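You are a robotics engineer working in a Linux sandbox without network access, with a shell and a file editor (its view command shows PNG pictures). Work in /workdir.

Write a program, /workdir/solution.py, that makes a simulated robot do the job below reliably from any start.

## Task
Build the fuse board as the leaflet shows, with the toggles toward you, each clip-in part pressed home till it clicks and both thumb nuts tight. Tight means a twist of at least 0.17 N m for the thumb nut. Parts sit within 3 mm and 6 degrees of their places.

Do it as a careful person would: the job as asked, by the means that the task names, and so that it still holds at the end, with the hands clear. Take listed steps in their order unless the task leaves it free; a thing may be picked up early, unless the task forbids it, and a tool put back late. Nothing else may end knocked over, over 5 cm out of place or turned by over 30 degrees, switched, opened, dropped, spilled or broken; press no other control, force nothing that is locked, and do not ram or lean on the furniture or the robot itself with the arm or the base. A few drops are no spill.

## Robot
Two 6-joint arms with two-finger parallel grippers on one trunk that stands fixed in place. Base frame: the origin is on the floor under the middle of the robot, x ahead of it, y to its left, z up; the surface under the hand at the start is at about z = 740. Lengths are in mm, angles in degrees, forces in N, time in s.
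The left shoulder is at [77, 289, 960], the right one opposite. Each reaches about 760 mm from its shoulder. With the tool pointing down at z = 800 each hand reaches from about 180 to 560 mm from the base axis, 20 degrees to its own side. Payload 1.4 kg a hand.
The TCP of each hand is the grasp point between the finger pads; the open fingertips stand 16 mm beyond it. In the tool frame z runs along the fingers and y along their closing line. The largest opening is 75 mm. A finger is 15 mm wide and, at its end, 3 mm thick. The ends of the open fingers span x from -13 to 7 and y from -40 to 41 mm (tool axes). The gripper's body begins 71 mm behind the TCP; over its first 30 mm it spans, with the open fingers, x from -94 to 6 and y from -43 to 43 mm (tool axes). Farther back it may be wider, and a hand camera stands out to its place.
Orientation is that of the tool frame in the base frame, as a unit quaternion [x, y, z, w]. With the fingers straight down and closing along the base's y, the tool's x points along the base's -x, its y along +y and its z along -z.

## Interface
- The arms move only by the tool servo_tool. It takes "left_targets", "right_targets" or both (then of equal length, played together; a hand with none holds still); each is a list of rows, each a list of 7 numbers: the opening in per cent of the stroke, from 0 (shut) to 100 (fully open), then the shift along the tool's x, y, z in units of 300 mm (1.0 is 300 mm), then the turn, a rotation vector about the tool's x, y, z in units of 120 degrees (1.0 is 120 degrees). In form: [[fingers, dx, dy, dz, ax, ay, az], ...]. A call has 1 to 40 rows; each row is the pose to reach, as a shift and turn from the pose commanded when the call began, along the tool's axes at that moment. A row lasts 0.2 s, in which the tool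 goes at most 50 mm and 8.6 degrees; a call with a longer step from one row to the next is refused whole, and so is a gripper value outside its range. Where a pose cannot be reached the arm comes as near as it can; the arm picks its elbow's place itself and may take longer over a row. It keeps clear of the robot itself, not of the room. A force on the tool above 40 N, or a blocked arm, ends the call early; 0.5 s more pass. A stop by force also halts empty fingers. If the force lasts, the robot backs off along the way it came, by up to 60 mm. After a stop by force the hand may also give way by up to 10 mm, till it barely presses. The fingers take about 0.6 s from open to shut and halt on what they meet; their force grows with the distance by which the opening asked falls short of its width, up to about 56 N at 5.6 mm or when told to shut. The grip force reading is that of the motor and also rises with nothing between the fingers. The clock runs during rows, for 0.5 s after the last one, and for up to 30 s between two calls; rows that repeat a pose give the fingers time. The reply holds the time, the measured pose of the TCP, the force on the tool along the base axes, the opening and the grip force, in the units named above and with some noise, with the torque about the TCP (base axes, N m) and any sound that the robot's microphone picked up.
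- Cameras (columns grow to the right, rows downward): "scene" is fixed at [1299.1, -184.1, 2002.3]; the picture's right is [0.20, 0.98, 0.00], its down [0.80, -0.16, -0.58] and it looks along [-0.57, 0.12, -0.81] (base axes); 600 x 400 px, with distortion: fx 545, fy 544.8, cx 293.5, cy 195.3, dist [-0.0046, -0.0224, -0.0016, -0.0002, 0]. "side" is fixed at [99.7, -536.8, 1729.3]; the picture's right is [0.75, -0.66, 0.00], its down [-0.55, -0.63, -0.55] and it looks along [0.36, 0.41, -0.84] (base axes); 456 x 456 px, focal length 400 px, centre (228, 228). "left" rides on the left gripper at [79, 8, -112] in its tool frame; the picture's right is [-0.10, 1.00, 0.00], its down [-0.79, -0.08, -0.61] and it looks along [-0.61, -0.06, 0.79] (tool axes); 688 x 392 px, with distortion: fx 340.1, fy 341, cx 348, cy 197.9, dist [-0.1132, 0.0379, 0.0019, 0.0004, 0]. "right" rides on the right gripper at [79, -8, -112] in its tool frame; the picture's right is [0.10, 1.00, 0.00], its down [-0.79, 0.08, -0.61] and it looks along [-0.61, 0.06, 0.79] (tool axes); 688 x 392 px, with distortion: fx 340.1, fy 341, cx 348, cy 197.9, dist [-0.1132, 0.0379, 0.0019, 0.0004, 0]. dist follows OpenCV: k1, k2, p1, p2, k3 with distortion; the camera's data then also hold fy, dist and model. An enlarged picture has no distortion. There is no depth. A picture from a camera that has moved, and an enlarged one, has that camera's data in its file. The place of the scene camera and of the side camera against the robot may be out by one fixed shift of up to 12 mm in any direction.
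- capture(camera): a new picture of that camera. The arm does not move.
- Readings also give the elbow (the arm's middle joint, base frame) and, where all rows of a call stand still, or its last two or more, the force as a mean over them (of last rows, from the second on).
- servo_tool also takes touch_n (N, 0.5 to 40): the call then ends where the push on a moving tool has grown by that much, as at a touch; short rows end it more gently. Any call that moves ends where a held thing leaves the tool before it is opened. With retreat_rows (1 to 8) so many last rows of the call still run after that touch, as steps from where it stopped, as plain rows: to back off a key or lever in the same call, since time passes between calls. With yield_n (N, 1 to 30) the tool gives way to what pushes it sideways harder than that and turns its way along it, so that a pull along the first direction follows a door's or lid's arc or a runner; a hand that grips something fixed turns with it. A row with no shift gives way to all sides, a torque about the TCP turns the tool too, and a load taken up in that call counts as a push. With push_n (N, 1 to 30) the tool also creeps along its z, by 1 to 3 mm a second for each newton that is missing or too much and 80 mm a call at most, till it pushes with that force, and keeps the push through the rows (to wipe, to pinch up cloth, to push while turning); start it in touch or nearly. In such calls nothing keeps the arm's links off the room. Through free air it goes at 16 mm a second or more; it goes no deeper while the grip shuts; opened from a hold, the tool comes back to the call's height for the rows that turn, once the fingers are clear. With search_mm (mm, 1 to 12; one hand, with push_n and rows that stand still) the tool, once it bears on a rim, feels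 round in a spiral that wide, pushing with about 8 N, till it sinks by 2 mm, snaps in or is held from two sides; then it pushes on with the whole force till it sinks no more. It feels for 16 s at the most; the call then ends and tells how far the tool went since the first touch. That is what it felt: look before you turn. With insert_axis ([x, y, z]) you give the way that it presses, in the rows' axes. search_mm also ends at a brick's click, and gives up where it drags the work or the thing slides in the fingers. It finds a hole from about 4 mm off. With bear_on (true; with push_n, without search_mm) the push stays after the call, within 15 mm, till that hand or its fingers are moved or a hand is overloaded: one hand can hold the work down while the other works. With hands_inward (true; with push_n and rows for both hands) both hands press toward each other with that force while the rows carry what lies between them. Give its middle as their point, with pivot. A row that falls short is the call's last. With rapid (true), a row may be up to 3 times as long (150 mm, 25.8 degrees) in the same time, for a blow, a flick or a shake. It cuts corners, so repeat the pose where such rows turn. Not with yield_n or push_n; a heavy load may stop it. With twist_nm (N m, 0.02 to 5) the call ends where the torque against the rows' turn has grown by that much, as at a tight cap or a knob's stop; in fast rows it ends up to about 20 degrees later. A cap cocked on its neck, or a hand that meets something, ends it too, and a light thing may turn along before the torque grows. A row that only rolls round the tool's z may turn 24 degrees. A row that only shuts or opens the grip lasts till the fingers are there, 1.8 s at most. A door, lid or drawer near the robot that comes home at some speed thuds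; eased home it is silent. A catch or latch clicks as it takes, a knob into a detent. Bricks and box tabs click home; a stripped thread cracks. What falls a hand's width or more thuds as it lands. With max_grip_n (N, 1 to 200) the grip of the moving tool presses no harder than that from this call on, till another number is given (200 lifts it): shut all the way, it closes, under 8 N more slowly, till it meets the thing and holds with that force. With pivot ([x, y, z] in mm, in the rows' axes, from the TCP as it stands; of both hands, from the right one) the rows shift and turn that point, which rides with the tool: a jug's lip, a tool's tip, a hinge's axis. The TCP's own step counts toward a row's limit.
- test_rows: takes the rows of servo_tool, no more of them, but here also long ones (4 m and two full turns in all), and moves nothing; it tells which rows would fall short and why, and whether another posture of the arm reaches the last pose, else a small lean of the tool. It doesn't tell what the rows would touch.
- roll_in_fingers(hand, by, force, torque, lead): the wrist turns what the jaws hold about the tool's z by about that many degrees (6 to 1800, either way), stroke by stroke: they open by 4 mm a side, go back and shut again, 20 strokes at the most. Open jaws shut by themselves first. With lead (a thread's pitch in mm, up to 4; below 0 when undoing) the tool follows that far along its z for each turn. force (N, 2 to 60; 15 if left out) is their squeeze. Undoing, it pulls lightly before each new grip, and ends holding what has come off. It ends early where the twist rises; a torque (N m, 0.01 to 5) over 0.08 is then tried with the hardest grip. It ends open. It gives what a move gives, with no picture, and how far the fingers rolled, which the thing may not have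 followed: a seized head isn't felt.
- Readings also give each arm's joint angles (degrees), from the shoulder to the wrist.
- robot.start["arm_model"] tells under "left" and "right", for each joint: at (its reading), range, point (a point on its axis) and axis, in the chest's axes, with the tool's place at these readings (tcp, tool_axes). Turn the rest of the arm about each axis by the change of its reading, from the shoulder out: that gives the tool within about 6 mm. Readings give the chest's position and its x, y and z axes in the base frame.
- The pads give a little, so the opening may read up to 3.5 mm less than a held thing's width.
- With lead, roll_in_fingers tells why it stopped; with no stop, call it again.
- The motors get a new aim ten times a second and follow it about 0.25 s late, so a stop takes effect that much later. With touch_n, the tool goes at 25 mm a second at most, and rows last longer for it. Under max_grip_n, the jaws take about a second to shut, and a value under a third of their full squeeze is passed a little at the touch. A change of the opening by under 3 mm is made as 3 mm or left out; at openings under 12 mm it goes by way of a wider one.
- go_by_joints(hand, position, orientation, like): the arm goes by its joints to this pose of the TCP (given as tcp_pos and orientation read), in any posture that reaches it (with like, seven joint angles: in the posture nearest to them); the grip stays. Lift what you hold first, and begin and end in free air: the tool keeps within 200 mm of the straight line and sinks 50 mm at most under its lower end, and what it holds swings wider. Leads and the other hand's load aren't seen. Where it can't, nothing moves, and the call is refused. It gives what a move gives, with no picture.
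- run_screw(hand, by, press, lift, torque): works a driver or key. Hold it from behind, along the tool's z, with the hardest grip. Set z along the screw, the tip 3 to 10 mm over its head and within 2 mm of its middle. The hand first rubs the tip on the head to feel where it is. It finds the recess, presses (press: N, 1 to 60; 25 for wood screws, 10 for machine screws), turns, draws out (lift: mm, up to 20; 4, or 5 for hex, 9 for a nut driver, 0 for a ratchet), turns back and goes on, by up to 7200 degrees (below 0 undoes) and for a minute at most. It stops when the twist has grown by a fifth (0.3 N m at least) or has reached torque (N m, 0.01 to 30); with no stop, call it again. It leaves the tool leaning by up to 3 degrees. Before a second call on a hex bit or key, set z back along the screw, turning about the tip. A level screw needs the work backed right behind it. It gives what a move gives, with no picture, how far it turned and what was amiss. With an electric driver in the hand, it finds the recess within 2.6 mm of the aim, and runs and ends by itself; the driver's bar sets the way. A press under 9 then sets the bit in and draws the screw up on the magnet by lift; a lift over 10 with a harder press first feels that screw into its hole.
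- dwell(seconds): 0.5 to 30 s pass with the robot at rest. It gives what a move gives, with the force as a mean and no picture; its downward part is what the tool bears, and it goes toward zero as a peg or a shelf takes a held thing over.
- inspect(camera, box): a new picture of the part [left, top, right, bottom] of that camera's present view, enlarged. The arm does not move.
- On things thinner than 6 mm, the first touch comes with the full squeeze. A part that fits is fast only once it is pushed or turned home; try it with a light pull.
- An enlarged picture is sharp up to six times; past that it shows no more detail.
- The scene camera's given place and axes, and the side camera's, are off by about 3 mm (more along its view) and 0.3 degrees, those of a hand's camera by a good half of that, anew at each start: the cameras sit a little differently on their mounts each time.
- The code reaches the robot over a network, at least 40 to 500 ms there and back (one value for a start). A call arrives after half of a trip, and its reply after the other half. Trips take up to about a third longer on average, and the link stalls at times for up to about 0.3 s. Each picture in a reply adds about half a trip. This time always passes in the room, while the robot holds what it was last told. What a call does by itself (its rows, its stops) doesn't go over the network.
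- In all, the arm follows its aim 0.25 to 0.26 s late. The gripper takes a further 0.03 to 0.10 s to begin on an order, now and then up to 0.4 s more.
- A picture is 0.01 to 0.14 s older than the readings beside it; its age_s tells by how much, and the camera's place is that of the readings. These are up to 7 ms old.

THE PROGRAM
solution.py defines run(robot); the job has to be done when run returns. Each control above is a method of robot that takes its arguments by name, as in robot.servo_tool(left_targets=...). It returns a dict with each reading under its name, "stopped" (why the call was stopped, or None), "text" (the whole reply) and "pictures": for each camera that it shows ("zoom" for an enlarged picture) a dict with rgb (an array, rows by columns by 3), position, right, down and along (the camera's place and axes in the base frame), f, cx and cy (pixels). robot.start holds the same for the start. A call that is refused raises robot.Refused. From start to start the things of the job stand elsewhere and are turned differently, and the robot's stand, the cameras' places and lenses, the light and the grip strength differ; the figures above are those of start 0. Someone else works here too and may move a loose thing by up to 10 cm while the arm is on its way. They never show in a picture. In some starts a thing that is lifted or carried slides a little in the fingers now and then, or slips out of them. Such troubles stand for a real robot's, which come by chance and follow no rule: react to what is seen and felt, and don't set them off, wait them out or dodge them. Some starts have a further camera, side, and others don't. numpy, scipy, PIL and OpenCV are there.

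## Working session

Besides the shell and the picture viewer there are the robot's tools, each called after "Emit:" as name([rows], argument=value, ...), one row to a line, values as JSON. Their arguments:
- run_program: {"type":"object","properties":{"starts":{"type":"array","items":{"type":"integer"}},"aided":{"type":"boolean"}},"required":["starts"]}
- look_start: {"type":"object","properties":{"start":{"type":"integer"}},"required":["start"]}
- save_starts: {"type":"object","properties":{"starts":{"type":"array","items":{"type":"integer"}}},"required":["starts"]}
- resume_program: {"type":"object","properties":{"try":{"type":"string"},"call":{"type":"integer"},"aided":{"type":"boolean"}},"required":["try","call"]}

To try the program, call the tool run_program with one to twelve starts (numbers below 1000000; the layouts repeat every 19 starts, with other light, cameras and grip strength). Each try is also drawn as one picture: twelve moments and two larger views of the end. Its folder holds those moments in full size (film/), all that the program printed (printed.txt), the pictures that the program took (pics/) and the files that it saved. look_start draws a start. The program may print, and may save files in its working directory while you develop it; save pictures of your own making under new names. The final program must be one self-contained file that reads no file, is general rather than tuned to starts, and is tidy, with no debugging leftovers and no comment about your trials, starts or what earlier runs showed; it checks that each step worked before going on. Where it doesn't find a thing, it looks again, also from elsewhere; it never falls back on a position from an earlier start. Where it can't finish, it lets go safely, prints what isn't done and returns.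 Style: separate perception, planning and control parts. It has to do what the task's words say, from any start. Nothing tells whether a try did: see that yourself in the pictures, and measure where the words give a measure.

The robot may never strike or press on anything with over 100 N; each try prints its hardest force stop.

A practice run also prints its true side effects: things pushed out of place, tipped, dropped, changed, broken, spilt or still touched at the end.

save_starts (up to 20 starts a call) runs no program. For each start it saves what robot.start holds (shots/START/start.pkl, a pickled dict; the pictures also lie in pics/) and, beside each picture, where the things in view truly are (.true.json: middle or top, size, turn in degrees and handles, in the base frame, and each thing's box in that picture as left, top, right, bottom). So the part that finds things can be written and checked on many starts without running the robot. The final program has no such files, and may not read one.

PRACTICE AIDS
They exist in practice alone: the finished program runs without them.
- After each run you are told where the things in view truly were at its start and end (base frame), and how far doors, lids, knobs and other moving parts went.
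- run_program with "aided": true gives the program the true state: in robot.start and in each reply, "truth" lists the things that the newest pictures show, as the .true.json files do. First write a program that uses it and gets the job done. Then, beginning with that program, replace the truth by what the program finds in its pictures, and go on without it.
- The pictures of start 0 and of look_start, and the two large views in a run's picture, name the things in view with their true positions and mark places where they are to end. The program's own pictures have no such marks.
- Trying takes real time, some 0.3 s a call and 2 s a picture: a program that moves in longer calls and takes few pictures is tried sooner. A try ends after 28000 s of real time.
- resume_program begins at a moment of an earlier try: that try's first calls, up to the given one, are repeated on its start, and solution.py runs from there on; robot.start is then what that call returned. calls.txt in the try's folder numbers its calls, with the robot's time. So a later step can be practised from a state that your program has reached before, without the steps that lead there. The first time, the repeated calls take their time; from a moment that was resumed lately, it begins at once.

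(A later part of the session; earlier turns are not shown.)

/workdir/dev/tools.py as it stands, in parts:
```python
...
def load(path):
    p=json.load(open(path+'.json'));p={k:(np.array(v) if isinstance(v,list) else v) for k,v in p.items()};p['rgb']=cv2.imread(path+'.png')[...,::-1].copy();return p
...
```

```bash
cd /workdir && cat dev/exp10.py dev/hooks.py dev/tail.py dev/resume.py dev/off.py dev/build.sh dev/plan.py dev/fric2.py
```

```text
def seat_exp(self,arm,seat):
    scene,part=self.scene,arm.held;kind=part.kind
    scene.park(scene.other(arm))
    bar=kind in(BLUE_BAR,GREEN_BAR);rail=not bar and kind is not GROMMET
    aside=shift(4*rail*X)
    height=self.hover_over(arm,scene.board@aside@seat)
    S=scene.board@seat;A=scene.board@shift(seat[:3,3])
    def meas():
        scene.register(arm);self.look_at_held(arm,scene.cameras.fixed)
    def peek():
        h,b=arm.hold,arm.model.base
        try: meas();F('seen')
        except Trouble as e: dbg(e)
        arm.hold,arm.model.base=h,b
    F=lambda t:dbg('   ',t,untwist(inverse(A)@arm.tool@inverse(arm.hold)@inverse(S)@A),arm.reply[arm.name+'_ft_force'],arm.width)
    T=lambda off,R=np.eye(4):A@shift(off)@R@inverse(A)@S@arm.hold
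    def go(off,force=(0,0,0),R=np.eye(4),speed=SLOW): return arm.move(T(off,R),speed,free=False,push=arm.lean(A[:3,:3]@force,A[:3,3]))
    meas()
    if bar:
        c=np.array([40,7,0]);R=shift(c)@pose(rot_x(-10)@rot_y(2))@shift(-c)
        arm.settle(T((-2.5,-2.5,14),R),12*Z,1,3);F('hover')
        go((-2.5,-2.5,0),R=R);F('land');go((0,0,0),(3,3,-3),R);F('corner');go((0,0,0),(2,2,-3));F('level')
    elif rail:
        arm.settle(T((4,0,height)),12*Z,1,3);F('hover')
        arm.move(T((4,0,11)),40);F('beside');peek()
        go((2,0,10));F('slid');go((1,0,0),(0,0,-2));F('land');go((0,0,0),(-4,0,-1));F('snug')
    else:
        u=unit(np.r_[(A[:3,:3].T@arm.tool[:3,0])[:2],0]);c=10*u;R=shift(c)@pose(rotation(14*np.cross(Z,u)))@shift(-c)
        arm.settle(T(-4*u+14*Z,R),12*Z,1.2,3);F('hover');peek()
        go(-4*u,R=R);F('land');go((0,0,0),2*u-3*Z,R);F('corner');go((0,0,0),1*u-3*Z);F('level')
    peek()
    m=arm.motors
    for force in (5,13,17,21,25,29,33):
        push=arm.lean(A[:3,:3]@(-2*rail,0,-force),A[:3,3]);aim=m+push+arm.friction.lead(np.clip(push,-1,1));arm.push=push
        said=arm.send(np.linspace(arm.aim,aim,3)[1:],**({'push_n':float(min(30,-force*arm.tool[2,2]))} if force>14 else {}));dbg(arm.aim-arm.motors);F((force,round(norm(tool_pose(arm.side,arm.aim)[:3,3]-tool_pose(arm.side,arm.motors)[:3,3]))))
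        if 'heard' in said: break
    arm.relax();F(('eased',arm.joints.round(),arm.aim-arm.motors))
    self.let_go(arm);dbg('free lead',arm.aim-arm.motors);arm.anchor();dbg('anchored',arm.aim-arm.motors);part.frame,part.seated=scene.board@seat,True
Handler.seat=seat_exp
def install(scene,H,kind,seat):
    part=None
    for it in range(6):
        holder=[a for a in scene.arms if a.held];ms=[]
        for p in [part] if part else [holder[0].held] if holder else [p for p in scene.parts if p.kind is kind and not p.seated]:
            obs=scene.obstacles(p)
            if holder: a=holder[0];tk=[Options(a,Grips(a.hold[None],np.array([a.width+1]),np.zeros(1)),p.frame[None],np.zeros((1,1)))]
            else: tk=[Options.at(a,kind,grips_of(kind),p.frame,obs) for a in scene.arms]
            m=plan_move(kind,tk,scene.arms,scene.board@seat,scene.area,obs)
            if holder and FORCE_DIRECT: m=plan_direct(kind,tk[0],scene.board@seat,obs[:3])
            if m: ms.append((m.cost,m,p))
        if not ms: dbg('NO PLAN',kind.name);return
        c,m,part=min(ms,key=lambda m:m[0]);dbg('MOVE',kind.name,m.arm.name,m.action,'%.1f'%c,'grip',m.grip.tools[:3,3],m.grip.tools[:3,2],m.grip.tools[:3,0],m.grip.widths,'goal',m.goal[:3,3])
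        if not holder:
            try: H.take(part,m)
            except Lost: raise
            except Trouble as e:
                if 'otherwise' in str(e): dbg(e);continue
                raise
        if m.action=='seat':
            checkpoint(scene);H.seat(m.arm,inverse(scene.board)@m.goal);v=scene.register(m.arm)
            f=scene.match(v,part,part.frame,(2,2,2,2,2,2));dbg('  SEATED?',untwist(inverse(part.frame)@f.frame),true_middle(part));return
        if m.action=='set down': H.set_down(m.arm,m.goal)
        else: H.hand_over(m.arm,m.goal,m.second_grip)
def run(robot):
    robot=Counting(robot)
    if 'BLOB' in globals(): scene=restore(robot,BLOB,CALLS)
    else: scene=Scene(robot);scene.calibrate();scene.take_stock()
    H=Handler(scene)
    for i,(kind,seat) in enumerate(ASSEMBLY):
        if i not in STEPS: continue
        checkpoint(scene);dbg('STEP',i,kind.name)
        for tr in range(4):
            try: install(scene,H,kind,seat);break
            except Lost as e:
                dbg('LOST',e,e.part.middle)
                for a in scene.arms:
                    if not a.aim_known: a.anchor()
                    if not a.held and a.width<5: a.grip(40)
                scene.search(e.part);dbg('FOUND',e.part.middle,e.part.frame[2,:3]);checkpoint(scene)
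    checkpoint(scene)
FORCE_DIRECT=0


# ---------------- development hooks ----------------
import pickle,time,sys,traceback,re
np.set_printoptions(precision=1,suppress=True,linewidth=220)
_DBG=open('dbg.txt','w',buffering=1)
def dbg(*a): print(*a,file=_DBG)
LOG=[];STATE={'n':0,'calls':0,'truth':{}}
def dump(view):
    return dict(png=cv2.imencode('.png',view.raw)[1],f=view.f,centre=view.centre,valid=cv2.imencode('.png',view.valid)[1],frame=view.frame,balance=view.balance.copy(),size=view.size,margin=view.margin,
                blockers=[([(s.paint,s.corners) for s in sh.solids],fr) for sh,fr in view.blockers],name=view.camera)
def overlay(view,things,tag,others=()):
    im=np.clip(view.raw[...,::-1]*view.balance[::-1]*115,0,255).astype('u1')
    for (shape,frame),col in zip(things,[(0,0,255),(0,255,0),(255,0,255)]*9):
        try: o=Outline(view,shape,frame,others)
        except Exception: continue
        for p in o.pixels: cv2.circle(im,tuple(np.round(p*16).astype(int)),10,col,-1,cv2.LINE_AA,4)
    STATE['n']+=1;cv2.putText(im,tag,(4,im.shape[0]-6),0,.5,(0,255,255),1);cv2.imwrite('v%03d.jpg'%STATE['n'],im);return 'v%03d'%STATE['n']
def wrap(cls,name,after=None,before=None):
    old=getattr(cls,name) if not isinstance(cls,dict) else cls[name]
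    def new(*a,**k):
        pre=before(*a,**k) if before else None
        r=old(*a,**k)
        if after: after(r,pre,*a,**k)
        return r
    if isinstance(cls,dict): cls[name]=new
    else: setattr(cls,name,new)
def save(): pickle.dump(LOG,open('log.pkl','wb'))
class Counting:
    def __init__(s,robot): s.robot=robot;s.start=robot.start;s.Refused=robot.Refused
    def __getattr__(s,n):
        f=getattr(s.robot,n)
        def g(**k):
            STATE['calls']+=1;r=f(**k)
            extra=[l for l in r.get('text','').split('\n') if not re.match(r'(time_s|stops so far|left_|right_|chest|left joints allow|right joints allow)',l) and l.strip()]
            if n not in('capture','inspect') and extra: dbg('      said[%d]'%STATE['calls'],' | '.join(extra)[:300])
            if r.get('truth'): STATE['last']=[t for t in r['truth'] if isinstance(t,dict)]
            return r
        return g
KN={k.name:k for k,_ in ASSEMBLY}
def checkpoint(scene):
    st=dict(cal=(scene.calibration.first_board,scene.calibration.values,scene.calibration.sightings),leaflet=scene.leaflet,corr=scene.cameras.corrections,bal=scene.cameras.balances,
            wide={n:dump(v) for n,v in scene.cameras.wide.items()},parts=[(p.kind.name,{k:v for k,v in vars(p).items() if k!='kind'}) for p in scene.parts],
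            arms=[({k:v for k,v in vars(a).items() if k not in('robot','calibration','friction','held','reply')},vars(a.friction),a.held and scene.parts.index(a.held)) for a in scene.arms])
    pickle.dump(st,open('ck%d.pkl'%STATE['calls'],'wb'));dbg('CHECKPOINT',STATE['calls'],'t',scene.arms[0].reply['time_s'])
def undump(d):
    v=View.__new__(View);v.raw=cv2.imdecode(d['png'],1);v.valid=cv2.imdecode(d['valid'],0);v.slopes={}
    for k in ('f','centre','frame','balance','size','margin'): setattr(v,k,d[k])
    v.camera=v.name=d['name'];v.blockers=[(Shape([Solid(p,*np.split(c,2)) for p,c in sh]),fr) for sh,fr in d['blockers']];return v
def restore(robot,blob,calls):
    import base64,zlib
    st=pickle.loads(zlib.decompress(base64.b85decode(blob)));scene=Scene.__new__(Scene);C=scene.calibration=Calibration(st['cal'][0]);C.values,C.sightings=st['cal'][1:];C.models,C.board=C.unpack(C.values)
    scene.leaflet=st['leaflet'];scene.parts=[Part(KN[n],**d) for n,d in st['parts']];scene.arms=[]
    for d,fr,h in st['arms']:
        a=Arm.__new__(Arm);a.push=np.zeros(6);vars(a).update(d);a.robot=robot;a.calibration=C;a.friction=Friction();vars(a.friction).update(fr);a.held=None if h is None else scene.parts[h];a.reply={'time_s':0};scene.arms.append(a)
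    c=scene.cameras=Cameras.__new__(Cameras);c.robot=robot;c.arms={a.name:a for a in scene.arms};c.wide={n:undump(d) for n,d in st['wide'].items()};c.fixed=[n for n in c.wide if n not in c.arms];c.corrections=st['corr'];c.balances=st['bal']
    STATE['calls']=calls;return scene
def r2(a): return np.round(a,2).tolist()
VERB=1
def _fol(r,pre,self,path,speed=FAST,*a,**k):
    if VERB>1: dbg('      follow',self.name[0],speed,'miss',r2(self.joints-path[-1]),self.tool[:3,3]-self.model.tool(path[-1])[:3,3])
wrap(Arm,'follow',_fol)
wrap(Arm,'settle',lambda r,pre,self,tool,*a,**k: dbg('    settle',(STATE['calls']-pre)//2,untwist(inverse(tool)@self.tool)),lambda *a,**k:STATE['calls'])
wrap(Arm,'grip',lambda r,pre,self,*a,**k: dbg('    grip',self.name,a,self.width,self.reply[self.name+'_gripper_force']))
wrap(Handler,'reach',lambda r,pre,arm,hover,goal,*a: dbg('    reach',untwist(inverse(goal)@arm.tool),'q',arm.joints.round()));Handler.reach=staticmethod(Handler.reach)
def _m(r,pre,self,view,part,frame,spread,pivot=None):
    P=pivot if pivot is not None else shift(part.middle)
    v=overlay(view,[(part.kind.shape,r.frame)],part.kind.name,self.scenery(part))
    if VERB: dbg('      match',view.camera,'%.2f n%d'%(r.score,r.points),untwist(inverse(P)@r.frame@inverse(frame)@P),v)
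wrap(Scene,'match',_m)
def true_middle(part):
    c=[t for t in STATE.get('last',[]) if part.kind.name.split()[-1] in t['name'] and part.kind.name.split()[0] in t['name']]
    if c:
        t=min(c,key=lambda t:norm(t['centre']-part.middle));return 'TRUE-est %s tilt %s yaw %s'%(t['centre']-part.middle,t.get('tilt'),t.get('yaw'))
wrap(Scene,'refit_held',lambda r,pre,self,arm,views: dbg('    refit',untwist(inverse(arm.hold)@pre),true_middle(arm.held)),lambda self,arm,views:arm.hold)
wrap(Scene,'register',lambda r,pre,self,arm: dbg('    register',untwist(inverse(arm.tool)@arm.model.base@inverse(pre)@arm.tool),overlay(r,[(BOARD,self.board)],'board',self.scenery()[1:])),lambda self,arm:arm.model.base)
wrap(Scene,'overview',lambda r,pre,self: STATE.__setitem__('views',r))
def _ts(r,pre,self,*a,**k):
    pickle.dump([('survey',dump(v)) for v in STATE['views']]+[('board',self.board,self.calibration.values)],open('survey%d.pkl'%STATE['calls'],'wb'))
    dbg('stock',[(p.kind.name[:2]+p.kind.name.split()[-1][:2],*p.middle[:2].round().astype(int).tolist()) for p in self.parts if not p.seated])
wrap(Scene,'take_stock',_ts)
FR=open('fric.txt','w',buffering=1)
def _fl(self,path,speed=FAST,opening=None,free=True,push=None): return self.aims_along(path,speed)[1]*free
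wrap(Arm,'follow',lambda r,pre,self,path,speed=FAST,*a,**k: pre.any() and print(self.side,speed,int(self.held is not None and self.held.kind is HOOD),*r2(self.joints),*pre,*r2(self.aim-self.motors),*r2(self.joints-path[-1]),file=FR),_fl)
_run=run
def run(robot):
    try: _run(robot)
    except Exception: dbg(traceback.format_exc()[-900:])
import sys,pickle,zlib,base64,numpy as np,cv2
# resume.py runs/NNN/ckN.pkl [python lines] -> dev/blob.py
st=pickle.load(open(sys.argv[1],'rb'))
for d in st['wide'].values(): d['png']=cv2.imencode('.png',np.zeros((4,4,3),'u1'))[1]
n=int(sys.argv[1].split('ck')[-1][:-4])
open('/workdir/dev/blob.py','w').write('BLOB=%r\nCALLS=%d\n'%(base64.b85encode(zlib.compress(pickle.dumps(st))),n)+'\n'.join(sys.argv[2:])+'\n')
exec(open('/workdir/dev/tools.py').read())
import base64,zlib
_cwd=os.getcwd();os.makedirs('/tmp/off',exist_ok=True);os.chdir('/tmp/off');exec(open('/workdir/dev/hooks.py').read());os.chdir(_cwd)
def ck(path):
    return restore(None,base64.b85encode(zlib.compress(open(path,'rb').read())),0)
#!/bin/bash
# build.sh [extra files]: solution.py = src/*.py + extras
cd /workdir; cat src/*.py "$@" > solution.py; python3 -m py_compile solution.py && wc -l solution.py
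exec(open('/workdir/dev/tools.py').read())
KN={k.name:k for k in KINDS+[LEAFLET]}
class FA:
    def __init__(s,name,model): s.name=name;s.side=SIDES[name];s.model=model;s.home=solve_joints(s.side,pose(pointing_down(20*s.side),(290,400*s.side,985)));s.joints=s.home;s.opening=75
def world(s):
    L=pickle.load(open(f'dev/data/{s}.pkl','rb'));_,B,vals=L[-1];C=Calibration(B);models,_=C.unpack(vals)
    F=[(KN[n],T) for n,T in pickle.load(open(f'dev/data/found{s}.pkl','rb'))]
    return [FA(n,models[SIDES[n]]) for n in SIDES],B,F[0][1],[Part(k,T) for k,T in F[1:]]
if __name__=='__main__':
  for s in map(int,sys.argv[1:]):
    arms,B,LF,parts=world(s);area=B[:2,3:]+[[-300,400],[-600,600]];t0=time.time();txt=[]
    obs=lambda w:[(BOARD_HULL,B),(LEAFLET.hull,LF),(TRUNK,np.eye(4))]+[(p.kind.hull,p.frame) for p in parts if p is not w]
    for kind,seat in ASSEMBLY:
        seat=B@seat;line=kind.name[:2]+kind.name.split()[-1][:2]+':';cands=[p for p in parts if p.kind is kind and not p.seated]
        if not cands: txt.append(line+'absent');continue
        held=None
        for it in range(4):
            ms=[]
            for p in cands:
                tk=[held] if held else [Options.at(a,kind,grips_of(kind),p.frame,obs(p)) for a in arms]
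                m=plan_move(kind,tk,arms,seat,area,obs(p))
                if m: ms.append((m.cost,m,p))
            if not ms: line+='FAIL(%d,%d)'%tuple(cands[0].middle[:2])+('nogrip' if not any(len(t.frames) for t in tk) else '');p=cands[0];break
            c,m,p=min(ms,key=lambda m:m[0]);cands=[p];line+='%s%s%.0f'%(m.arm.name[0].upper(),m.action.split()[-1][0],c);p.frame=m.goal;held=None
            if m.action=='seat': break
            if m.action=='hand over':
                g=m.second_grip;held=Options(arms[m.arm is arms[0]],Grips(g.tools[None],np.array([g.widths]),np.array([g.costs])),m.goal[None],np.array([[g.costs]]))
        p.frame=seat;p.seated=True;txt.append(line)
    print(s,' '.join(txt),'%.0fs'%(time.time()-t0),flush=True)
exec(open('/workdir/dev/tools.py').read())
D=np.vstack([np.loadtxt(f,ndmin=2) for f in glob.glob('runs/*/fric.txt') if os.path.getsize(f)])
print(len(D))
def loads(side,q):
    F=arm_frames(side,q);P=[apply(F[1],(0,0,150)),apply(F[2],(-50,0,130)),apply(F[3],(0,0,40)),apply(F[6],(-35,0,-110))];m=[1.5,1.2,.5,1.0]
    return np.array([sum(mm*9.81*jacobian(side,q,p)[2,j]*57.3/1000 for k,(p,mm) in enumerate(zip(P,m)) if j<=(1,2,3,5)[k]) for j in range(6)])
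L=np.array([loads(int(d[0]),d[3:9]) for d in D])
for side in (1,-1):
  for j in range(6):
    k=(D[:,0]==side)&(D[:,9+j]!=0);w=D[k,9+j];y=D[k,15+j];l=L[k,j];slow=(D[k,1]<=40)*1.
    out=[]
    for A in (np.c_[w*0+1,w],np.c_[w*0+1,w,w*np.abs(l),l],np.c_[w*0+1,w,w*np.abs(l),l,w*slow]):
        c=np.linalg.lstsq(A,y,rcond=None)[0];out.append('%s rms %.2f'%(np.round(c,3).tolist(),np.std(y-A@c)))
    print(side,'J%d'%(j+1),k.sum(),'load %.1f..%.1f'%(l.min(),l.max()),*out,'miss %.2f'%np.std(D[k,21+j]))
```

```bash
cd /workdir && cat src/50_survey.py; cat dev/tools.py | head -40; cat dev/det.py
```

```text
# ======================================================================================
# Perception: finding things by their colours in many pictures at once
# ======================================================================================

LEVELS = 60
UNSEEN = LEVELS ** 3
LEAST_MATCH = .3


def colour_features(rgb):
    """Brightness, redness and blueness of balanced colours."""
    logs = np.log(rgb + .06)
    return np.stack([logs.mean(-1), logs[..., 0] - logs[..., 1], logs[..., 2] - logs[..., 1]], -1)


def colour_codes(rgb):
    return np.minimum(np.sqrt(rgb) * 36, LEVELS - 1).astype(np.int32) @ np.array([LEVELS ** 2, LEVELS, 1], np.int32)


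@functools.cache
def agreements():
    """For each paint and each quantised colour, how well they agree compared with the best paint."""
    colours = colour_features(((np.indices((LEVELS,) * 3).reshape(3, -1).T + .5) / 36) ** 2)
    likelihoods = []
    for mean, spread in zip(colour_features(PALETTE), PAINT_SPREADS):
        axes = rot_x(heading(mean[1:] + (.05, -.08)))
        likelihoods.append((1 + norm((colours - mean) @ axes / spread) ** 2 / 6) ** -4.5 / spread.prod() ** .5)
    likelihoods = np.array(likelihoods) * np.where(np.isin(range(len(PALETTE)), (WOOD, WHITE)), 2.5, 1)[:, None]
    return np.c_[np.sqrt(likelihoods / likelihoods.max(0)), np.zeros(len(PALETTE))].astype(np.float32)


def wood_balance(colours):
    """The gains that give the table top, which most of these colours come from, its usual colour."""
    warmth = (colours[:, 0] + 1.) / (colours[:, 2] + 1.)
    return PALETTE[WOOD] / (np.median(colours[warmth >= np.median(warmth)], 0) + 1)


class Swatch:
    """A view's quantised colours, without the places that known things cover."""

    def __init__(self, view, known=()):
        self.view, self.codes = view, colour_codes(cv2.GaussianBlur(view.raw, (0, 0), .7) * view.balance.astype(np.float32))
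        self.codes[view.valid == 0] = UNSEEN
        self.hide([*view.blockers, *known])

    def hide(self, things):
        for shape, frame in things:
            for solid in shape.solids:
                corners = apply(frame, solid.corners)
                if apply(inverse(self.view.frame), corners)[:, 2].min() > 15:
                    outline = cv2.convexHull(np.round(self.view.project(corners)).astype(np.int32))
                    cv2.fillConvexPoly(self.codes, outline, UNSEEN)

    def at(self, points):
        pixels = np.clip(self.view.project(points) + .5, 0, np.array(self.codes.shape[::-1]) - 1).astype(int)
        return self.codes[pixels[..., 1], pixels[..., 0]]


SIGHTS = rot_z(np.arange(16) * 22.5) @ rot_y(np.arange(5)[:, None] * 15 + 7.5) @ Z


class Template:
    """Painted points on a kind of part as it lies and in the air round it, and from where each can be seen."""

    def __init__(self, kind, rest):
        self.kind, self.rest = kind, rest
        random, shape = np.random.default_rng(0), Shape([solid.moved(rest) for solid in kind.shape.solids])
        eyes = shape.middle + 1500 * SIGHTS.reshape(-1, 3)
        hits = []
        for eye in eyes[::5]:
            rays = unit(random.uniform(shape.low, shape.high, (600, 3)) - eye)
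            distance, paint, normal = shape.trace(eye, rays)
            hit = np.isfinite(distance)
            hits.append(np.c_[eye + distance[hit, None] * rays[hit], normal[hit], paint[hit]])
        hits = random.permutation(np.vstack(hits))
        paints = [paint for paint in np.unique(hits[:, 6]).astype(int) if paint == kind.key or np.mean(hits[:, 6] == paint) > .06]
        self.marks = [self.mark(shape, hits[hits[:, 6] == paint], paint) for paint in paints]
        groups = [hits[hits[:, 6] == paint][:24 if paint == kind.key and len(paints) > 1 else 48] for paint in paints]
        points, normals, _ = np.split(np.vstack(groups), (3, 6), 1)
        facing = [(shape.trace(eye, unit(points - eye))[0] > norm(points - eye) - .5) * np.sum(normals * unit(eye - points), 1) for eye in eyes]
        air, gap = random.uniform(shape.low - [15, 15, 0], shape.high + [15, 15, 0], (4000, 3)), 4 + shape.radius / 30
        air = air[np.abs(shape.gaps(air, 30) - gap - 1) < 1][:80]
        lines = air + np.multiply.outer(np.linspace(-1.5, 1.5, 31) * shape.radius, SIGHTS.reshape(-1, 1, 3))
        clear = shape.gaps(lines.reshape(-1, 3), gap).reshape(lines.shape[:3]).min(0) > gap - 1
        self.points, self.weights = np.vstack([points, air]), np.c_[np.maximum(facing, 0), clear].reshape(*SIGHTS.shape[:2], -1)
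        sizes = [len(group) for group in groups + [air]]
        self.paints, self.groups = np.repeat(paints + [WOOD], sizes), np.repeat(np.eye(len(sizes)), sizes, 0)
        self.unseen_shares = np.array([.5 if np.mean(hits[:, 6] == paint) < .3 else .2 for paint in paints] + [.5])

    @staticmethod
    def mark(shape, hits, paint):
        """The middle and the size of the largest patch of a paint."""
        patches = [hits[Shape([solid]).gaps(hits[:, :3], 9) < 8, :3] for solid in shape.solids if solid.paint == paint]
        patch = max(patches, key=len)
        return paint, np.median(patch, 0), max(4, np.sqrt(patch[:, :2].std(0).prod()))

    def shares(self, swatches, frames):
        """For some poses on the table, how much of each paint agrees with the pictures and how much is seen."""
        points = apply(frames, self.points)
        agreed, seen = np.zeros((2, *points.shape[:2]))
        for swatch in swatches:
            near = np.nonzero(swatch.view.covers(swatch.view.project(frames[:, :3, 3])) | (self.kind.shape.radius > 80))[0]
            codes = swatch.at(points[near])
            x, y, z = unit(apply(inverse(frames[near]), swatch.view.frame[None, :3, 3])[:, 0]).T
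            steep, round_about = np.degrees(np.arccos(z)) // 15, np.round(heading((x, y)) / 22.5) % 16
            weights = self.weights[np.minimum(steep, 4).astype(int), round_about.astype(int)] * (codes != UNSEEN)
            agreed[near] += weights * agreements()[self.paints, codes]
            seen[near] += weights
        return agreed @ self.groups, seen @ self.groups

    def scores(self, swatches, places):
        """How well each place (x, y and yaw) suits the pictures, from zero to one."""
        agreed, seen = self.shares(swatches, table_poses(places.reshape(-1, 3)))
        return np.exp(np.log((agreed + 4 * self.unseen_shares) / (seen + 4)).mean(1)).reshape(places.shape[:-1])

    def seeds(self, swatches, area, known):
        """Places, at all yaws, that put a patch of paint where the pictures show most of it."""
        yaws = np.arange(0, 360, 15) if len(self.kind.twins) < 3 else np.zeros(1)
        places = []
        for paint, middle, size in self.marks:
            grid = np.stack(np.meshgrid(*(np.arange(*limits, size / 1.5) for limits in area), TABLE + middle[2], indexing='ij'), -1)[:, :, 0]
            codes = np.array([swatch.at(grid) for swatch in swatches])
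            share = agreements()[paint, codes].sum(0) / ((codes != UNSEEN).sum(0) + .5 + len(swatches) / 20)
            share = cv2.GaussianBlur(share, (0, 0), 1.2)
            peaks = share == cv2.dilate(share, np.ones((5, 5)))
            peaks[peaks] = gaps(grid[peaks] * [1, 1, 0] + (TABLE + 8) * Z, known, 1) > 0
            spots = grid[peaks][np.argsort(-share[peaks])[:12], :2]
            places.append(np.dstack([spots[:, None] - (rot_z(yaws) @ middle)[:, :2], np.tile(yaws, (len(spots), 1))]))
        return np.vstack(places)

    def search(self, swatches, area, known):
        """The best poses for the part in an area, with their scores."""
        places = self.seeds(swatches, area, known)
        scores = self.scores(swatches, places)
        best = np.argsort(-scores.max(1))[:6, None]
        places = places[best, np.argsort(-scores, 1)[best[:, 0], :3]].reshape(-1, 3)
        random = np.random.default_rng(0)
        spread = np.array([3 + self.kind.shape.radius / 8] * 2 + [10])
        for shrink in .75 ** np.arange(7):
            trials = places[:, None] + random.normal(size=(len(places), 24, 3)) * spread * shrink * (np.arange(24) > 0)[:, None]
            scores = self.scores(swatches, trials)
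            kept = np.argsort(-scores.max(1))[:max(6, len(places) - 4)]
            places, scores = trials[kept, scores[kept].argmax(1)], scores[kept].max(1)
        return list(zip(scores, table_poses(places) @ self.rest))


def table_poses(places):
    return pose(rot_z(places[:, 2]), np.c_[places[:, :2], np.full(len(places), TABLE)])


@functools.cache
def templates_of(kind):
    return [Template(kind, rest) for rest in kind.rests]


def distance_between(kind, first, second):
    """How far a part's corners go from one pose to another, or to one that looks the same."""
    return norm(apply(first @ kind.twins, kind.hull.corners) - apply(second, kind.hull.corners)).max(1).min()


def flat_spread(doubt, turn):
    return doubt, doubt, .1, .1, .1, turn


def key_share(view, kind, frame, others):
    """How much of a part's telling paint shows where it should; a half where none of it can be seen."""
    pixels = view.project(apply(frame, kind.key_points))
    _, paint, _, owner = view.trace([(kind.shape, frame), *others, *view.blockers], pixels)
    pixels = np.unique(np.round(pixels[(paint == kind.key) & (owner == 0) & view.covers(pixels)] / 2).astype(int) * 2, axis=0)
    return (agreements()[kind.key, colour_codes(view.lookup(view.raw, pixels) * view.balance)].sum() + 4) / (len(pixels) + 8)


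def find_board(view):
    """The best fit of the board anywhere in front of the robot."""
    fits = [fit_pose([view], BOARD, pose(rot_z(-90), (x, y, TABLE)), flat_spread(18, 4), count=200)
            for x in range(440, 570, 40) for y in range(-180, 181, 45)]
    best = max(fits, key=lambda fit: fit.score)
    return fit_pose([view], BOARD, best.frame, (4, 4, 4, .5, .5, 1))


def find_leaflet(views, board):
    """The leaflet stands behind the board and faces the robot."""
    fits = [fit_pose(views, LEAFLET.shape, board @ shift(x, y, 0), flat_spread(22, 5), count=50)
            for x in range(-150, 151, 50) for y in (180, 225, 270)]
    return max(fits, key=lambda fit: fit.score).frame


class Survey:
    """Pictures of the table, in which parts are looked for one after the other."""

    def __init__(self, views, known):
        self.known = list(known)
        self.swatches = [Swatch(view, known) for view in views]

    def best_views(self, shape, frame, count):
        points = apply(frame, shape.corners[::len(shape.corners) // 16 + 1])
        sizes = [np.mean(swatch.at(points) != UNSEEN) ** 3 * swatch.view.f / norm(swatch.view.frame[:3, 3] - frame[:3, 3])
                 for swatch in self.swatches]
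        return [self.swatches[index].view for index in np.argsort(sizes)[::-1][:count] if sizes[index] > .2 * max(sizes)]

    def find(self, kind, area):
        """The score and pose of the best match for a kind of part in an area."""
        matches = []
        for score, frame in sorted((match for template in templates_of(kind) for match in template.search(self.swatches, area, self.known)),
                                   key=lambda match: -match[0]):
            middle = apply(frame, kind.shape.middle)[:2]
            differs = all(distance_between(kind, frame, other) > 9 for _, other, _ in matches)
            if differs and np.all((middle > area[:, 0]) & (middle < area[:, 1])) and self.has_room(kind, frame):
                if not matches or (score > .7 * matches[0][0] and len(matches) < 4):
                    doubt = flat_spread(3 + kind.shape.radius / 15, 6)
                    fit = fit_pose(self.best_views(kind.shape, frame, 4), kind.shape, frame, doubt, self.known, count=100)
                    matches.append((score, frame, fit))
        scored = [(score * np.sqrt(fit.score), fit.frame) for score, _, fit in matches if self.has_room(kind, fit.frame)]
        return max(scored, key=lambda match: match[0], default=(0, None))

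    def has_room(self, kind, frame):
        room = gaps(apply(frame, np.vstack([kind.hull.middle, kind.skin])), self.known, 1)
        return room[0] > 0 and room.min() > -5

    def accept(self, kind, frame):
        self.known.append((kind.hull, frame))
        for swatch in self.swatches:
            swatch.hide([(kind.hull, frame)])

    def find_all(self, kinds, area):
        """Find one part for each entry of a list of kinds, the large ones first."""
        found = []
        for _, alike in itertools.groupby(sorted(kinds, key=lambda kind: -kind.shape.radius), lambda kind: kind.shape.radius):
            alike, matches = list(alike), {}
            while alike:
                for kind in set(alike) - set(matches):
                    matches[kind] = self.find(kind, area)
                kind = max(matches, key=lambda kind: matches[kind][0])
                score, frame = matches.pop(kind)
                alike.remove(kind)
                if score > LEAST_MATCH:
                    found.append((kind, frame, score))
                    self.accept(kind, frame)
                    matches = {kind: match for kind, match in matches.items() if match[0] > .55 and self.has_room(kind, match[1])}
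        return found
import pickle,json,sys,time,glob,os
for _f in sorted(glob.glob('/workdir/src/*.py')): exec(compile(open(_f).read(),_f,'exec'))
np.set_printoptions(precision=2,suppress=True,linewidth=200)
sys.path.insert(0,'/workdir/dev');from mont import mont
def load(path):
    p=json.load(open(path+'.json'));p={k:(np.array(v) if isinstance(v,list) else v) for k,v in p.items()};p['rgb']=cv2.imread(path+'.png')[...,::-1].copy();return p
def draw(view,outs,scale=2,gain=1.4,crop=False):
    im=cv2.resize(np.clip(view.raw[...,::-1]*gain,0,255).astype('u1'),None,fx=scale,fy=scale,interpolation=cv2.INTER_CUBIC)
    for o in outs:
        for p,w in zip(o.pixels,o.weights): cv2.circle(im,tuple(np.round(((p+.5)*scale-.5)*16).astype(int)),14,(0,0,255) if w==1 else (255,0,255),-1,cv2.LINE_AA,4)
    if crop:
        P=np.vstack([o.pixels for o in outs])*scale;a=np.maximum(P.min(0)-20,0).astype(int);b=(P.max(0)+20).astype(int);im=im[a[1]:b[1],a[0]:b[0]]
    return im
def wire(im,view,shape,T,col=(0,0,255),scale=1):
    P=apply(T,shape.corners)
    for a,b in shape.ends:
        S=np.linspace(P[a],P[b],12);S=S[apply(inverse(view.frame),S)[:,2]>20]
        if len(S)>1: cv2.polylines(im,[np.round(((view.project(S)+.5)*scale-.5)*16).astype(np.int32)],False,col,1,cv2.LINE_AA,4)
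def em(J,off,st,w,prior,x0,sigmas):
    x=np.zeros(J.shape[1])
    for s in sigmas:
        d=off-(J@x)[:,None];k=st*np.exp(-.5*(d/s)**2);t=k.sum(1);W=w*t/(t+.15)/s**2*.3
        r=(k*d).sum(1)/(t+1e-9)
        x=x+np.linalg.solve((J.T*W)@J+np.diag(prior),J.T@(W*r)-prior*(x+x0))
    return x,np.sum(w*t)/w.sum(),(J.T*W)@J
def coarse(view,shape,T,sig,blur,reach=14,n=4000,others=()):
    o=Outline(view,shape,T,others,count=300);piv=T@shift(shape.middle);J=o.motion(T,piv)
    R=o.responses(reach,blur);R=R**2/(R**2+.15**2)*o.weights[:,None]
    rng=np.random.default_rng(0);xs=rng.normal(size=(n,6))*sig
    for it in range(5):
        idx=np.clip(np.round(xs@J.T/blur).astype(int)+reach,0,2*reach);sc=R[np.arange(len(J)),idx].sum(1)
        best=xs[np.argsort(-sc)[:40]];xs=np.vstack([best,np.repeat(best,30,0)+rng.normal(size=(1200,6))*np.array(sig)*.35*.7**it])
    return piv@twist(best[0])@inverse(piv)@T
def refine(view,shape,T,sig,steps=((2,8),(1,6),(1,4)),others=()):
    for blur,reach in steps:
        o=Outline(view,shape,T,others);piv=T@shift(shape.middle);J=o.motion(T,piv)
        x,sc,H=em(J,*o.candidates(reach,blur),o.weights,1/np.array(sig,float)**2,np.zeros(6),np.geomspace(reach*blur/2.5,blur*.8,10))
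        T=piv@twist(x)@inverse(piv)@T
    return T,sc
def bundle(build,p,views,Ts,free,steps,sig=(20,20,20,3,3,3),count=900,psig=3.):
exec(open('/workdir/dev/tools.py').read())
CORE=np.array([(x,y,TABLE) for x in np.linspace(240,700,20) for y in np.linspace(-480,480,41)])
def rebalance(V,B):
    known=[(BOARD_HULL,B),(TRUNK,np.eye(4))]
    for name in {v.name for v in V}:
        bal=wood_balance(np.vstack([v.lookup(v.raw,v.project(CORE[Swatch(v,known).at(CORE)!=UNSEEN])).reshape(-1,3) for v in V if v.name==name]))
        for v in V:
            if v.name==name: v.balance=bal
ORDER=[HOOD,RED_SWITCH,BLUE_SWITCH,PURPLE_BREAKER,ORANGE_BREAKER,GREEN_BREAKER,YELLOW_BREAKER,GREEN_BAR,BLUE_BAR,BLACK_BREAKER,GROMMET,NUT,END_STOP,COVER]
if __name__=='__main__':
  for s in map(int,sys.argv[1:]):
    V,B=survey_data(s);t=time.time()
    if os.environ.get('NOSIDE'): V=[v for v in V if v.name!='side']
    rebalance(V,B);S=Survey(V,[(BOARD_HULL,B),(TRUNK,np.eye(4))])
    LF=find_leaflet(S.best_views(LEAFLET.shape,B@shift(0,225,0),5),B);S.accept(LEAFLET,LF);area=B[:2,3:]+[[-300,400],[-600,600]]
    print(s,(LF[:2,3]-B[:2,3]).round(),round(heading(LF[:3,0])),'%.0fs'%(time.time()-t),end=' ');found=[(LEAFLET,LF)]
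    R=S.find_all([k for k,_ in ASSEMBLY],area);found+=[r[:2] for r in R]
    for k in ORDER:
        tr=true_of(s,k);txt=[]
        for kk,T,sc in R:
            if kk is not k: continue
            m=apply(T,k.shape.middle);e=min([norm(m-t['centre']) for t in tr]) if tr else -1
            txt.append('%d'%(sc*100)+('(%d%s)'%(e,'!!!'*int(e>8)) if e>5 else ''))
        txt+=['NONE']*(COUNT[k]-len(txt))
        if os.environ.get('FP'): txt.append('f%d'%(S.find(k,area)[0]*100))
        print(k.name[:2]+k.name.split()[-1][:2],'/'.join(txt),end=' ')
    print('%.0fs'%(time.time()-t),flush=True);pickle.dump([(k.name,T) for k,T in found],open(f'dev/data/found{s}.pkl','wb'))
    v=View(pickle.load(open(f'shots/{s}/start.pkl','rb'))['pictures']['scene']);v.frame=V[0].frame;v.balance=V[0].balance;im=bgr(v)
    for k,T in found: wire(im,v,k.hull if k is not LEAFLET else k.shape,T,(0,0,255) if k in(COVER,NUT,LEAFLET) else (0,255,0))
    cv2.imwrite(f'/tmp/lab{s}.png',im)
```

```bash
cd /workdir && cat runs/034_start0/dbg.txt | tail -60; ls runs; ls shots | head -30
```

```text
002_start0
003_start0
004_start0
005_start0
006_start1
006_start10
006_start18
006_start2
007_start0
008_start0
009_start1
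010_start0
011_start1
012_start0
012_start10
012_start14
012_start15
012_start17
012_start3
012_start4
012_start7
012_start8
012_start9
013_start0
014_start0
015_start0
016_start0
017_start0
018_start0
019_start0
020_start0
021_start0
022_start0
023_start0
024_start0
025_start0
026_start0
027_start0
028_start0
029_start0
030_start0
031_start0
032_start0
033_start0
034_start0
0
1
10
11
12
13
14
15
16
17
18
2
3
4
5
6
7
8
9cat: runs/034_start0/dbg.txt: No such file or directory
```

View /workdir/start0/pics/000_scene.png

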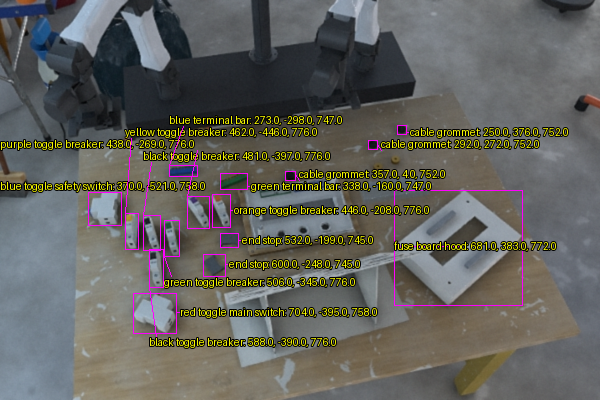

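```bash
cd /workdir && ls runs/034_start0 runs/033_start0 | head -30; cat runs/033_start0/dbg.txt | tail -50; python3 - <<'E'
import json
t=json.load(open('shots/0/pics/000_scene.true.json')) if __import__('os').path.exists('shots/0/pics/000_scene.true.json') else None
print(t if not t else [ (x['name'],x.get('centre'),x.get('size')) if isinstance(x,dict) else x for x in (t if isinstance(t,list) else t.get('things',t))])
E
ls shots/0 shots/0/pics
```

```text
runs/033_start0:
calls.txt
film
film.png
printed.txt
solution.py

runs/034_start0:
calls.txt
film
film.png
printed.txt
solution.py
[('fuse board hood', [681.0, 383.0, 772.0], [270.0, 190.0, 64.0]), ('red toggle main switch', [704.0, -395.0, 758.0], [36.0, 84.0, 73.0]), ('blue toggle safety switch', [370.0, -521.0, 758.0], [36.0, 84.0, 73.0]), ('green toggle breaker', [506.0, -345.0, 776.0], [18.0, 84.0, 73.0]), ('orange toggle breaker', [446.0, -208.0, 776.0], [18.0, 84.0, 73.0]), ('black toggle breaker', [481.0, -397.0, 776.0], [18.0, 84.0, 73.0]), ('black toggle breaker', [588.0, -390.0, 776.0], [18.0, 84.0, 73.0]), ('purple toggle breaker', [438.0, -269.0, 776.0], [18.0, 84.0, 73.0]), ('yellow toggle breaker', [462.0, -446.0, 776.0], [18.0, 84.0, 73.0]), ('end stop', [600.0, -248.0, 745.0], [10.0, 48.0, 36.0]), ('end stop', [532.0, -199.0, 745.0], [10.0, 48.0, 36.0]), ('blue terminal bar', [273.0, -298.0, 747.0], [80.0, 14.0, 24.0]), ('green terminal bar', [338.0, -160.0, 747.0], [80.0, 14.0, 24.0]), ('cable grommet', [292.0, 272.0, 752.0], [28.0, 28.0, 25.0]), ('cable grommet', [250.0, 376.0, 752.0], [28.0, 28.0, 25.0]), ('cable grommet', [357.0, 4.0, 752.0], [28.0, 28.0, 25.0])]
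shots/0:
pics
start.pkl

shots/0/pics:
000_left.json
000_left.png
000_left.true.json
000_right.json
000_right.png
000_right.true.json
000_scene.json
000_scene.png
000_scene.true.json
000_side.json
000_side.png
000_side.true.jsoncat: runs/033_start0/dbg.txt: No such file or directory
```

```bash
cd /workdir && cat runs/*/dbg.txt | grep "said\[" | sed 's/said\[[0-9]*\]//; s/[0-9.-]\+/N/g' | sort | uniq -c | sort -rn | head -30; grep -v said runs/031_start0/dbg.txt | sed -n '1,200p' | grep -v "match\|^\[" | tail -70 | cut -c1-200
```

```text
     28        stops so far: N
     28        right joints allow a turn about the tool's z of: [N, N]
     21        left joints allow a turn about the tool's z of: [N, N]
      6        heard: snap
      5        left hand out of reach, approached as far as the arm can: row N (row N: the arm would meet the other arm; short by N mm and N degrees)
      4        stopped in row N (left hand): the arm was blocked (hand on something outside); the commanded pose is now the measured one
      3        stops so far: N | stopped in row N (left hand): the arm was blocked; the commanded pose is now the measured one
      3        stops so far: N | stopped in row N (left hand): the arm was blocked (hand on something outside); the commanded pose is now the measured one
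      3        stopped in row N (right hand): the arm was blocked; the commanded pose is now the measured one
      3        left hand out of reach, approached as far as the arm can: row N (row N: joint N at its end (N is at the shoulder); short by N mm and N degrees)
      1        the left tool went since the first touch: [N, N, N]
      1        stopped in row N (right hand): the held thing left the tool; the commanded pose is now the measured one
    grip left (0, 200) 44.6 55.4
    refit [-0.4 -0.2 -0.7  0.  -0.4  0.1] TRUE-est [-0.1  2.3 -3.1] tilt 3 yaw -74.0
CHECKPOINT 354 t 680.2
    refit [-0. -0. -0.  0. -0.  0.] TRUE-est [ 0.1  1.6 -0. ] tilt 1 yaw -89.0
    register [ 1.9  0.8 -1.1 -0.1  0.2 -0.2] v031
    refit [-0.2 -0.   0.6 -0.  -0.1 -0. ] TRUE-est [-0.7 -0.2 -1. ] tilt 1 yaw -89.0
    settle 2 [-0.   0.7 -0.3  0.2  0.  -0.1]
    hover [ 3.9  0.5 56.3 -0.2  0.   0. ] [5.6, -1.6, -1.4] 44.6
    beside [ 3.8  0.4 10.2  0.1 -0.   0.1] [0.4, 0.5, 0.0] 44.6
    register [-1.8 -0.7  0.5  0.1  0.   0.2] v035
    refit [-0. -0. -0.  0. -0.  0.] TRUE-est [-0.  -0.3 -0. ] tilt 0 yaw -90.0
    seen [ 5.2 -0.4 10.1 -0.  -0.1 -0. ] [0.4, 0.5, 0.0] 44.6
    slid [ 2.9 -0.5  8.6 -0.   0.1 -0.1] [3.7, -2.4, -1.0] 44.6
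    land [ 1.9 -1.4  5.9 -0.1  0.1 -0.2] [1.9, -1.6, 10.2] 44.6
    snug [-5.1  0.6  4.1  0.3  1.4  0.1] [0.8, -5.7, 1.7] 44.6
    register [-4.4 -0.4 -0.3  0.  -0.5  0.4] v039
    refit [-0.  -0.1  0.1  0.  -0.1 -0. ] TRUE-est [-0.7  0.5 -0.6] tilt 1 yaw -90.0
    seen [-0.5  0.5  2.7  0.3  0.6 -0.1] [0.8, -5.7, 1.7] 44.6
    (5, 46) [-5.4  0.8  1.   0.2  1.2  0.3] [0.5, -3.8, 7.7] 44.6
    (9, 60) [-5.6  0.5  0.5  0.1  1.2  0.3] [3.6, -4.6, 13.6] 44.6
    (13, 73) [-6.  -0.4 -0.5 -0.1  1.3  0.3] [-0.5, -3.8, 14.8] 44.6
    (17, 87) [-6.4 -1.1 -1.6 -0.2  1.4  0.2] [1.9, -3.1, 17.9] 44.6
    (21, 100) [-7.5 -3.2 -3.5 -0.6  1.6  0.2] [-0.1, -2.5, 20.7] 44.6
    (25, 114) [-7.8 -3.8 -5.1 -0.7  1.7  0.2] [3.1, -3.9, 26.4] 44.6
    ('eased', array([ 28.,  51.,  68.,  55.,  77., -61.]), array([-0. , -0.1, -0.3, -0.1,  0.1, -0.1])) [-3.2  1.   0.5  0.2  0.7  0.2] [0.5, -0.2, -0.6] 44.6
    grip left (57.6,) 57.5 0.1
    register [-2.2 -1.2  1.   0.1 -0.   0.2] v043
  SEATED? [-0.7  0.3  1.2  0.2  0.8  0.1] TRUE-est [-0.3 -0.4  1.1] tilt 0 yaw -90.0
CHECKPOINT 388 t 715.4
STEP 7 blue safety switch
MOVE blue safety switch right seat 2.4 grip [ 8.3  0.  61.2] [-0.9  0.  -0.5] [ 0.5  0.  -0.9] 45.0 goal [485.4  36.4 758.5]
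    settle 2 [ 0.3 -2.3  0.9  0.5  0.2  0.1]
    reach [ 0.6 -0.2 -0.5 -0.4  0.2 -0.1] q [-54.  67.  63.  74.  69.  41.]
    grip right (0, 200) 44.6 55.9
    refit [ 0.6 -0.3  0.3  0.2 -0.6  0.6] TRUE-est [ 4.4  2.1 -2.8] tilt 90 yaw 125.0
CHECKPOINT 400 t 722.9
    refit [ 1.7 -0.1  0.8 -0.  -2.8 -0.1] TRUE-est [-0.7  1.6 -0.8] tilt 3 yaw -90.0
    register [ 0.  0.  0.  0.  0. -0.] v050
    refit [-0.5  0.   1.2 -0.  -0.3 -0.1] TRUE-est [-0.8  0.2 -0.7] tilt 3 yaw -90.0
    settle 3 [ 1.  -3.1 -1.8  0.7  0.5  0. ]
    hover [ 6.5  3.6 94.2  0.4 -0.5 -0.6] [5.1, 1.6, -2.0] 44.6
    beside [ 4.2 -1.7  7.4 -0.3 -0.6 -0.2] [0.7, 0.0, 0.6] 44.6
    register [0.4 0.4 0.2 0.  0.1 0.1] v054
    refit [ 0.   0.   0.  -0.   0.1 -0. ] TRUE-est [-0.7  0.2  0.1] tilt 1 yaw -90.0
    seen [ 5.  -3.1  6.9 -0.4 -0.7 -0.1] [0.7, 0.0, 0.6] 44.6
    slid [ 0.4  4.2 12.   0.6  0.1 -0.1] [-4.8, -2.1, -0.9] 44.6
    land [-0.1  1.2  1.5  0.3  0.2  0.2] [-1.3, -0.4, 3.7] 44.6
    snug [-2.4  0.7  2.1  0.1  0.4  0.1] [-0.1, -4.9, 3.2] 44.6
    register [ 0.9 -0.4 -0.4  0.1  0.1  0.1] v058
    refit [ 0.2  0.  -0.3  0.  -0.3  0. ] TRUE-est [-0.6 -0.6  0.2] tilt 1 yaw -90.0
    seen [-0.6  0.1  1.9 -0.   0.6  0. ] [-0.1, -4.9, 3.2] 44.6
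    (5, 42) [-1.6 -0.9  0.9 -0.3  0.3  0.1] [0.7, -1.7, 5.9] 44.6
    (9, 69) [-0.4 -1.1 -1.1 -0.4 -0.  -0.1] [0.6, -1.3, 9.8] 44.6
    (13, 95) [ 0.4 -2.5 -2.9 -0.7 -0.3 -0.1] [2.6, -1.7, 13.7] 44.6
    (17, 121) [ 1.2 -3.8 -5.1 -1.  -0.5 -0.1] [1.8, -0.9, 16.9] 44.6
Traceback (most recent call last):
  File "solution.py", line 2072, in run
    try: _run(robot)
         ~~~~^^^^^^^
  File "solution.py", line 2059, in run
    try: install(scene,H,kind,seat);break
         ~~~~~~~^^^^^^^^^^^^^^^^^^^
  File "solution.py", line 2046, in install
    checkpoint(scene);H.seat(m.arm,inverse(scene.board)@m.goal);v=scene.register(m.arm)
                      ~~~~~~^^^^^^^^^^^^^^^^^^^^^^^^^^^^^^^^^^^
  File "solution.py", line 2022, in seat_exp
  File "solution.py", line 1470, in send
    raise Trouble(self.reply['stopped'])
<run_path>.Trouble: stopped in row 2 (right hand): the arm was blocked; the commanded pose is now the measured one
```

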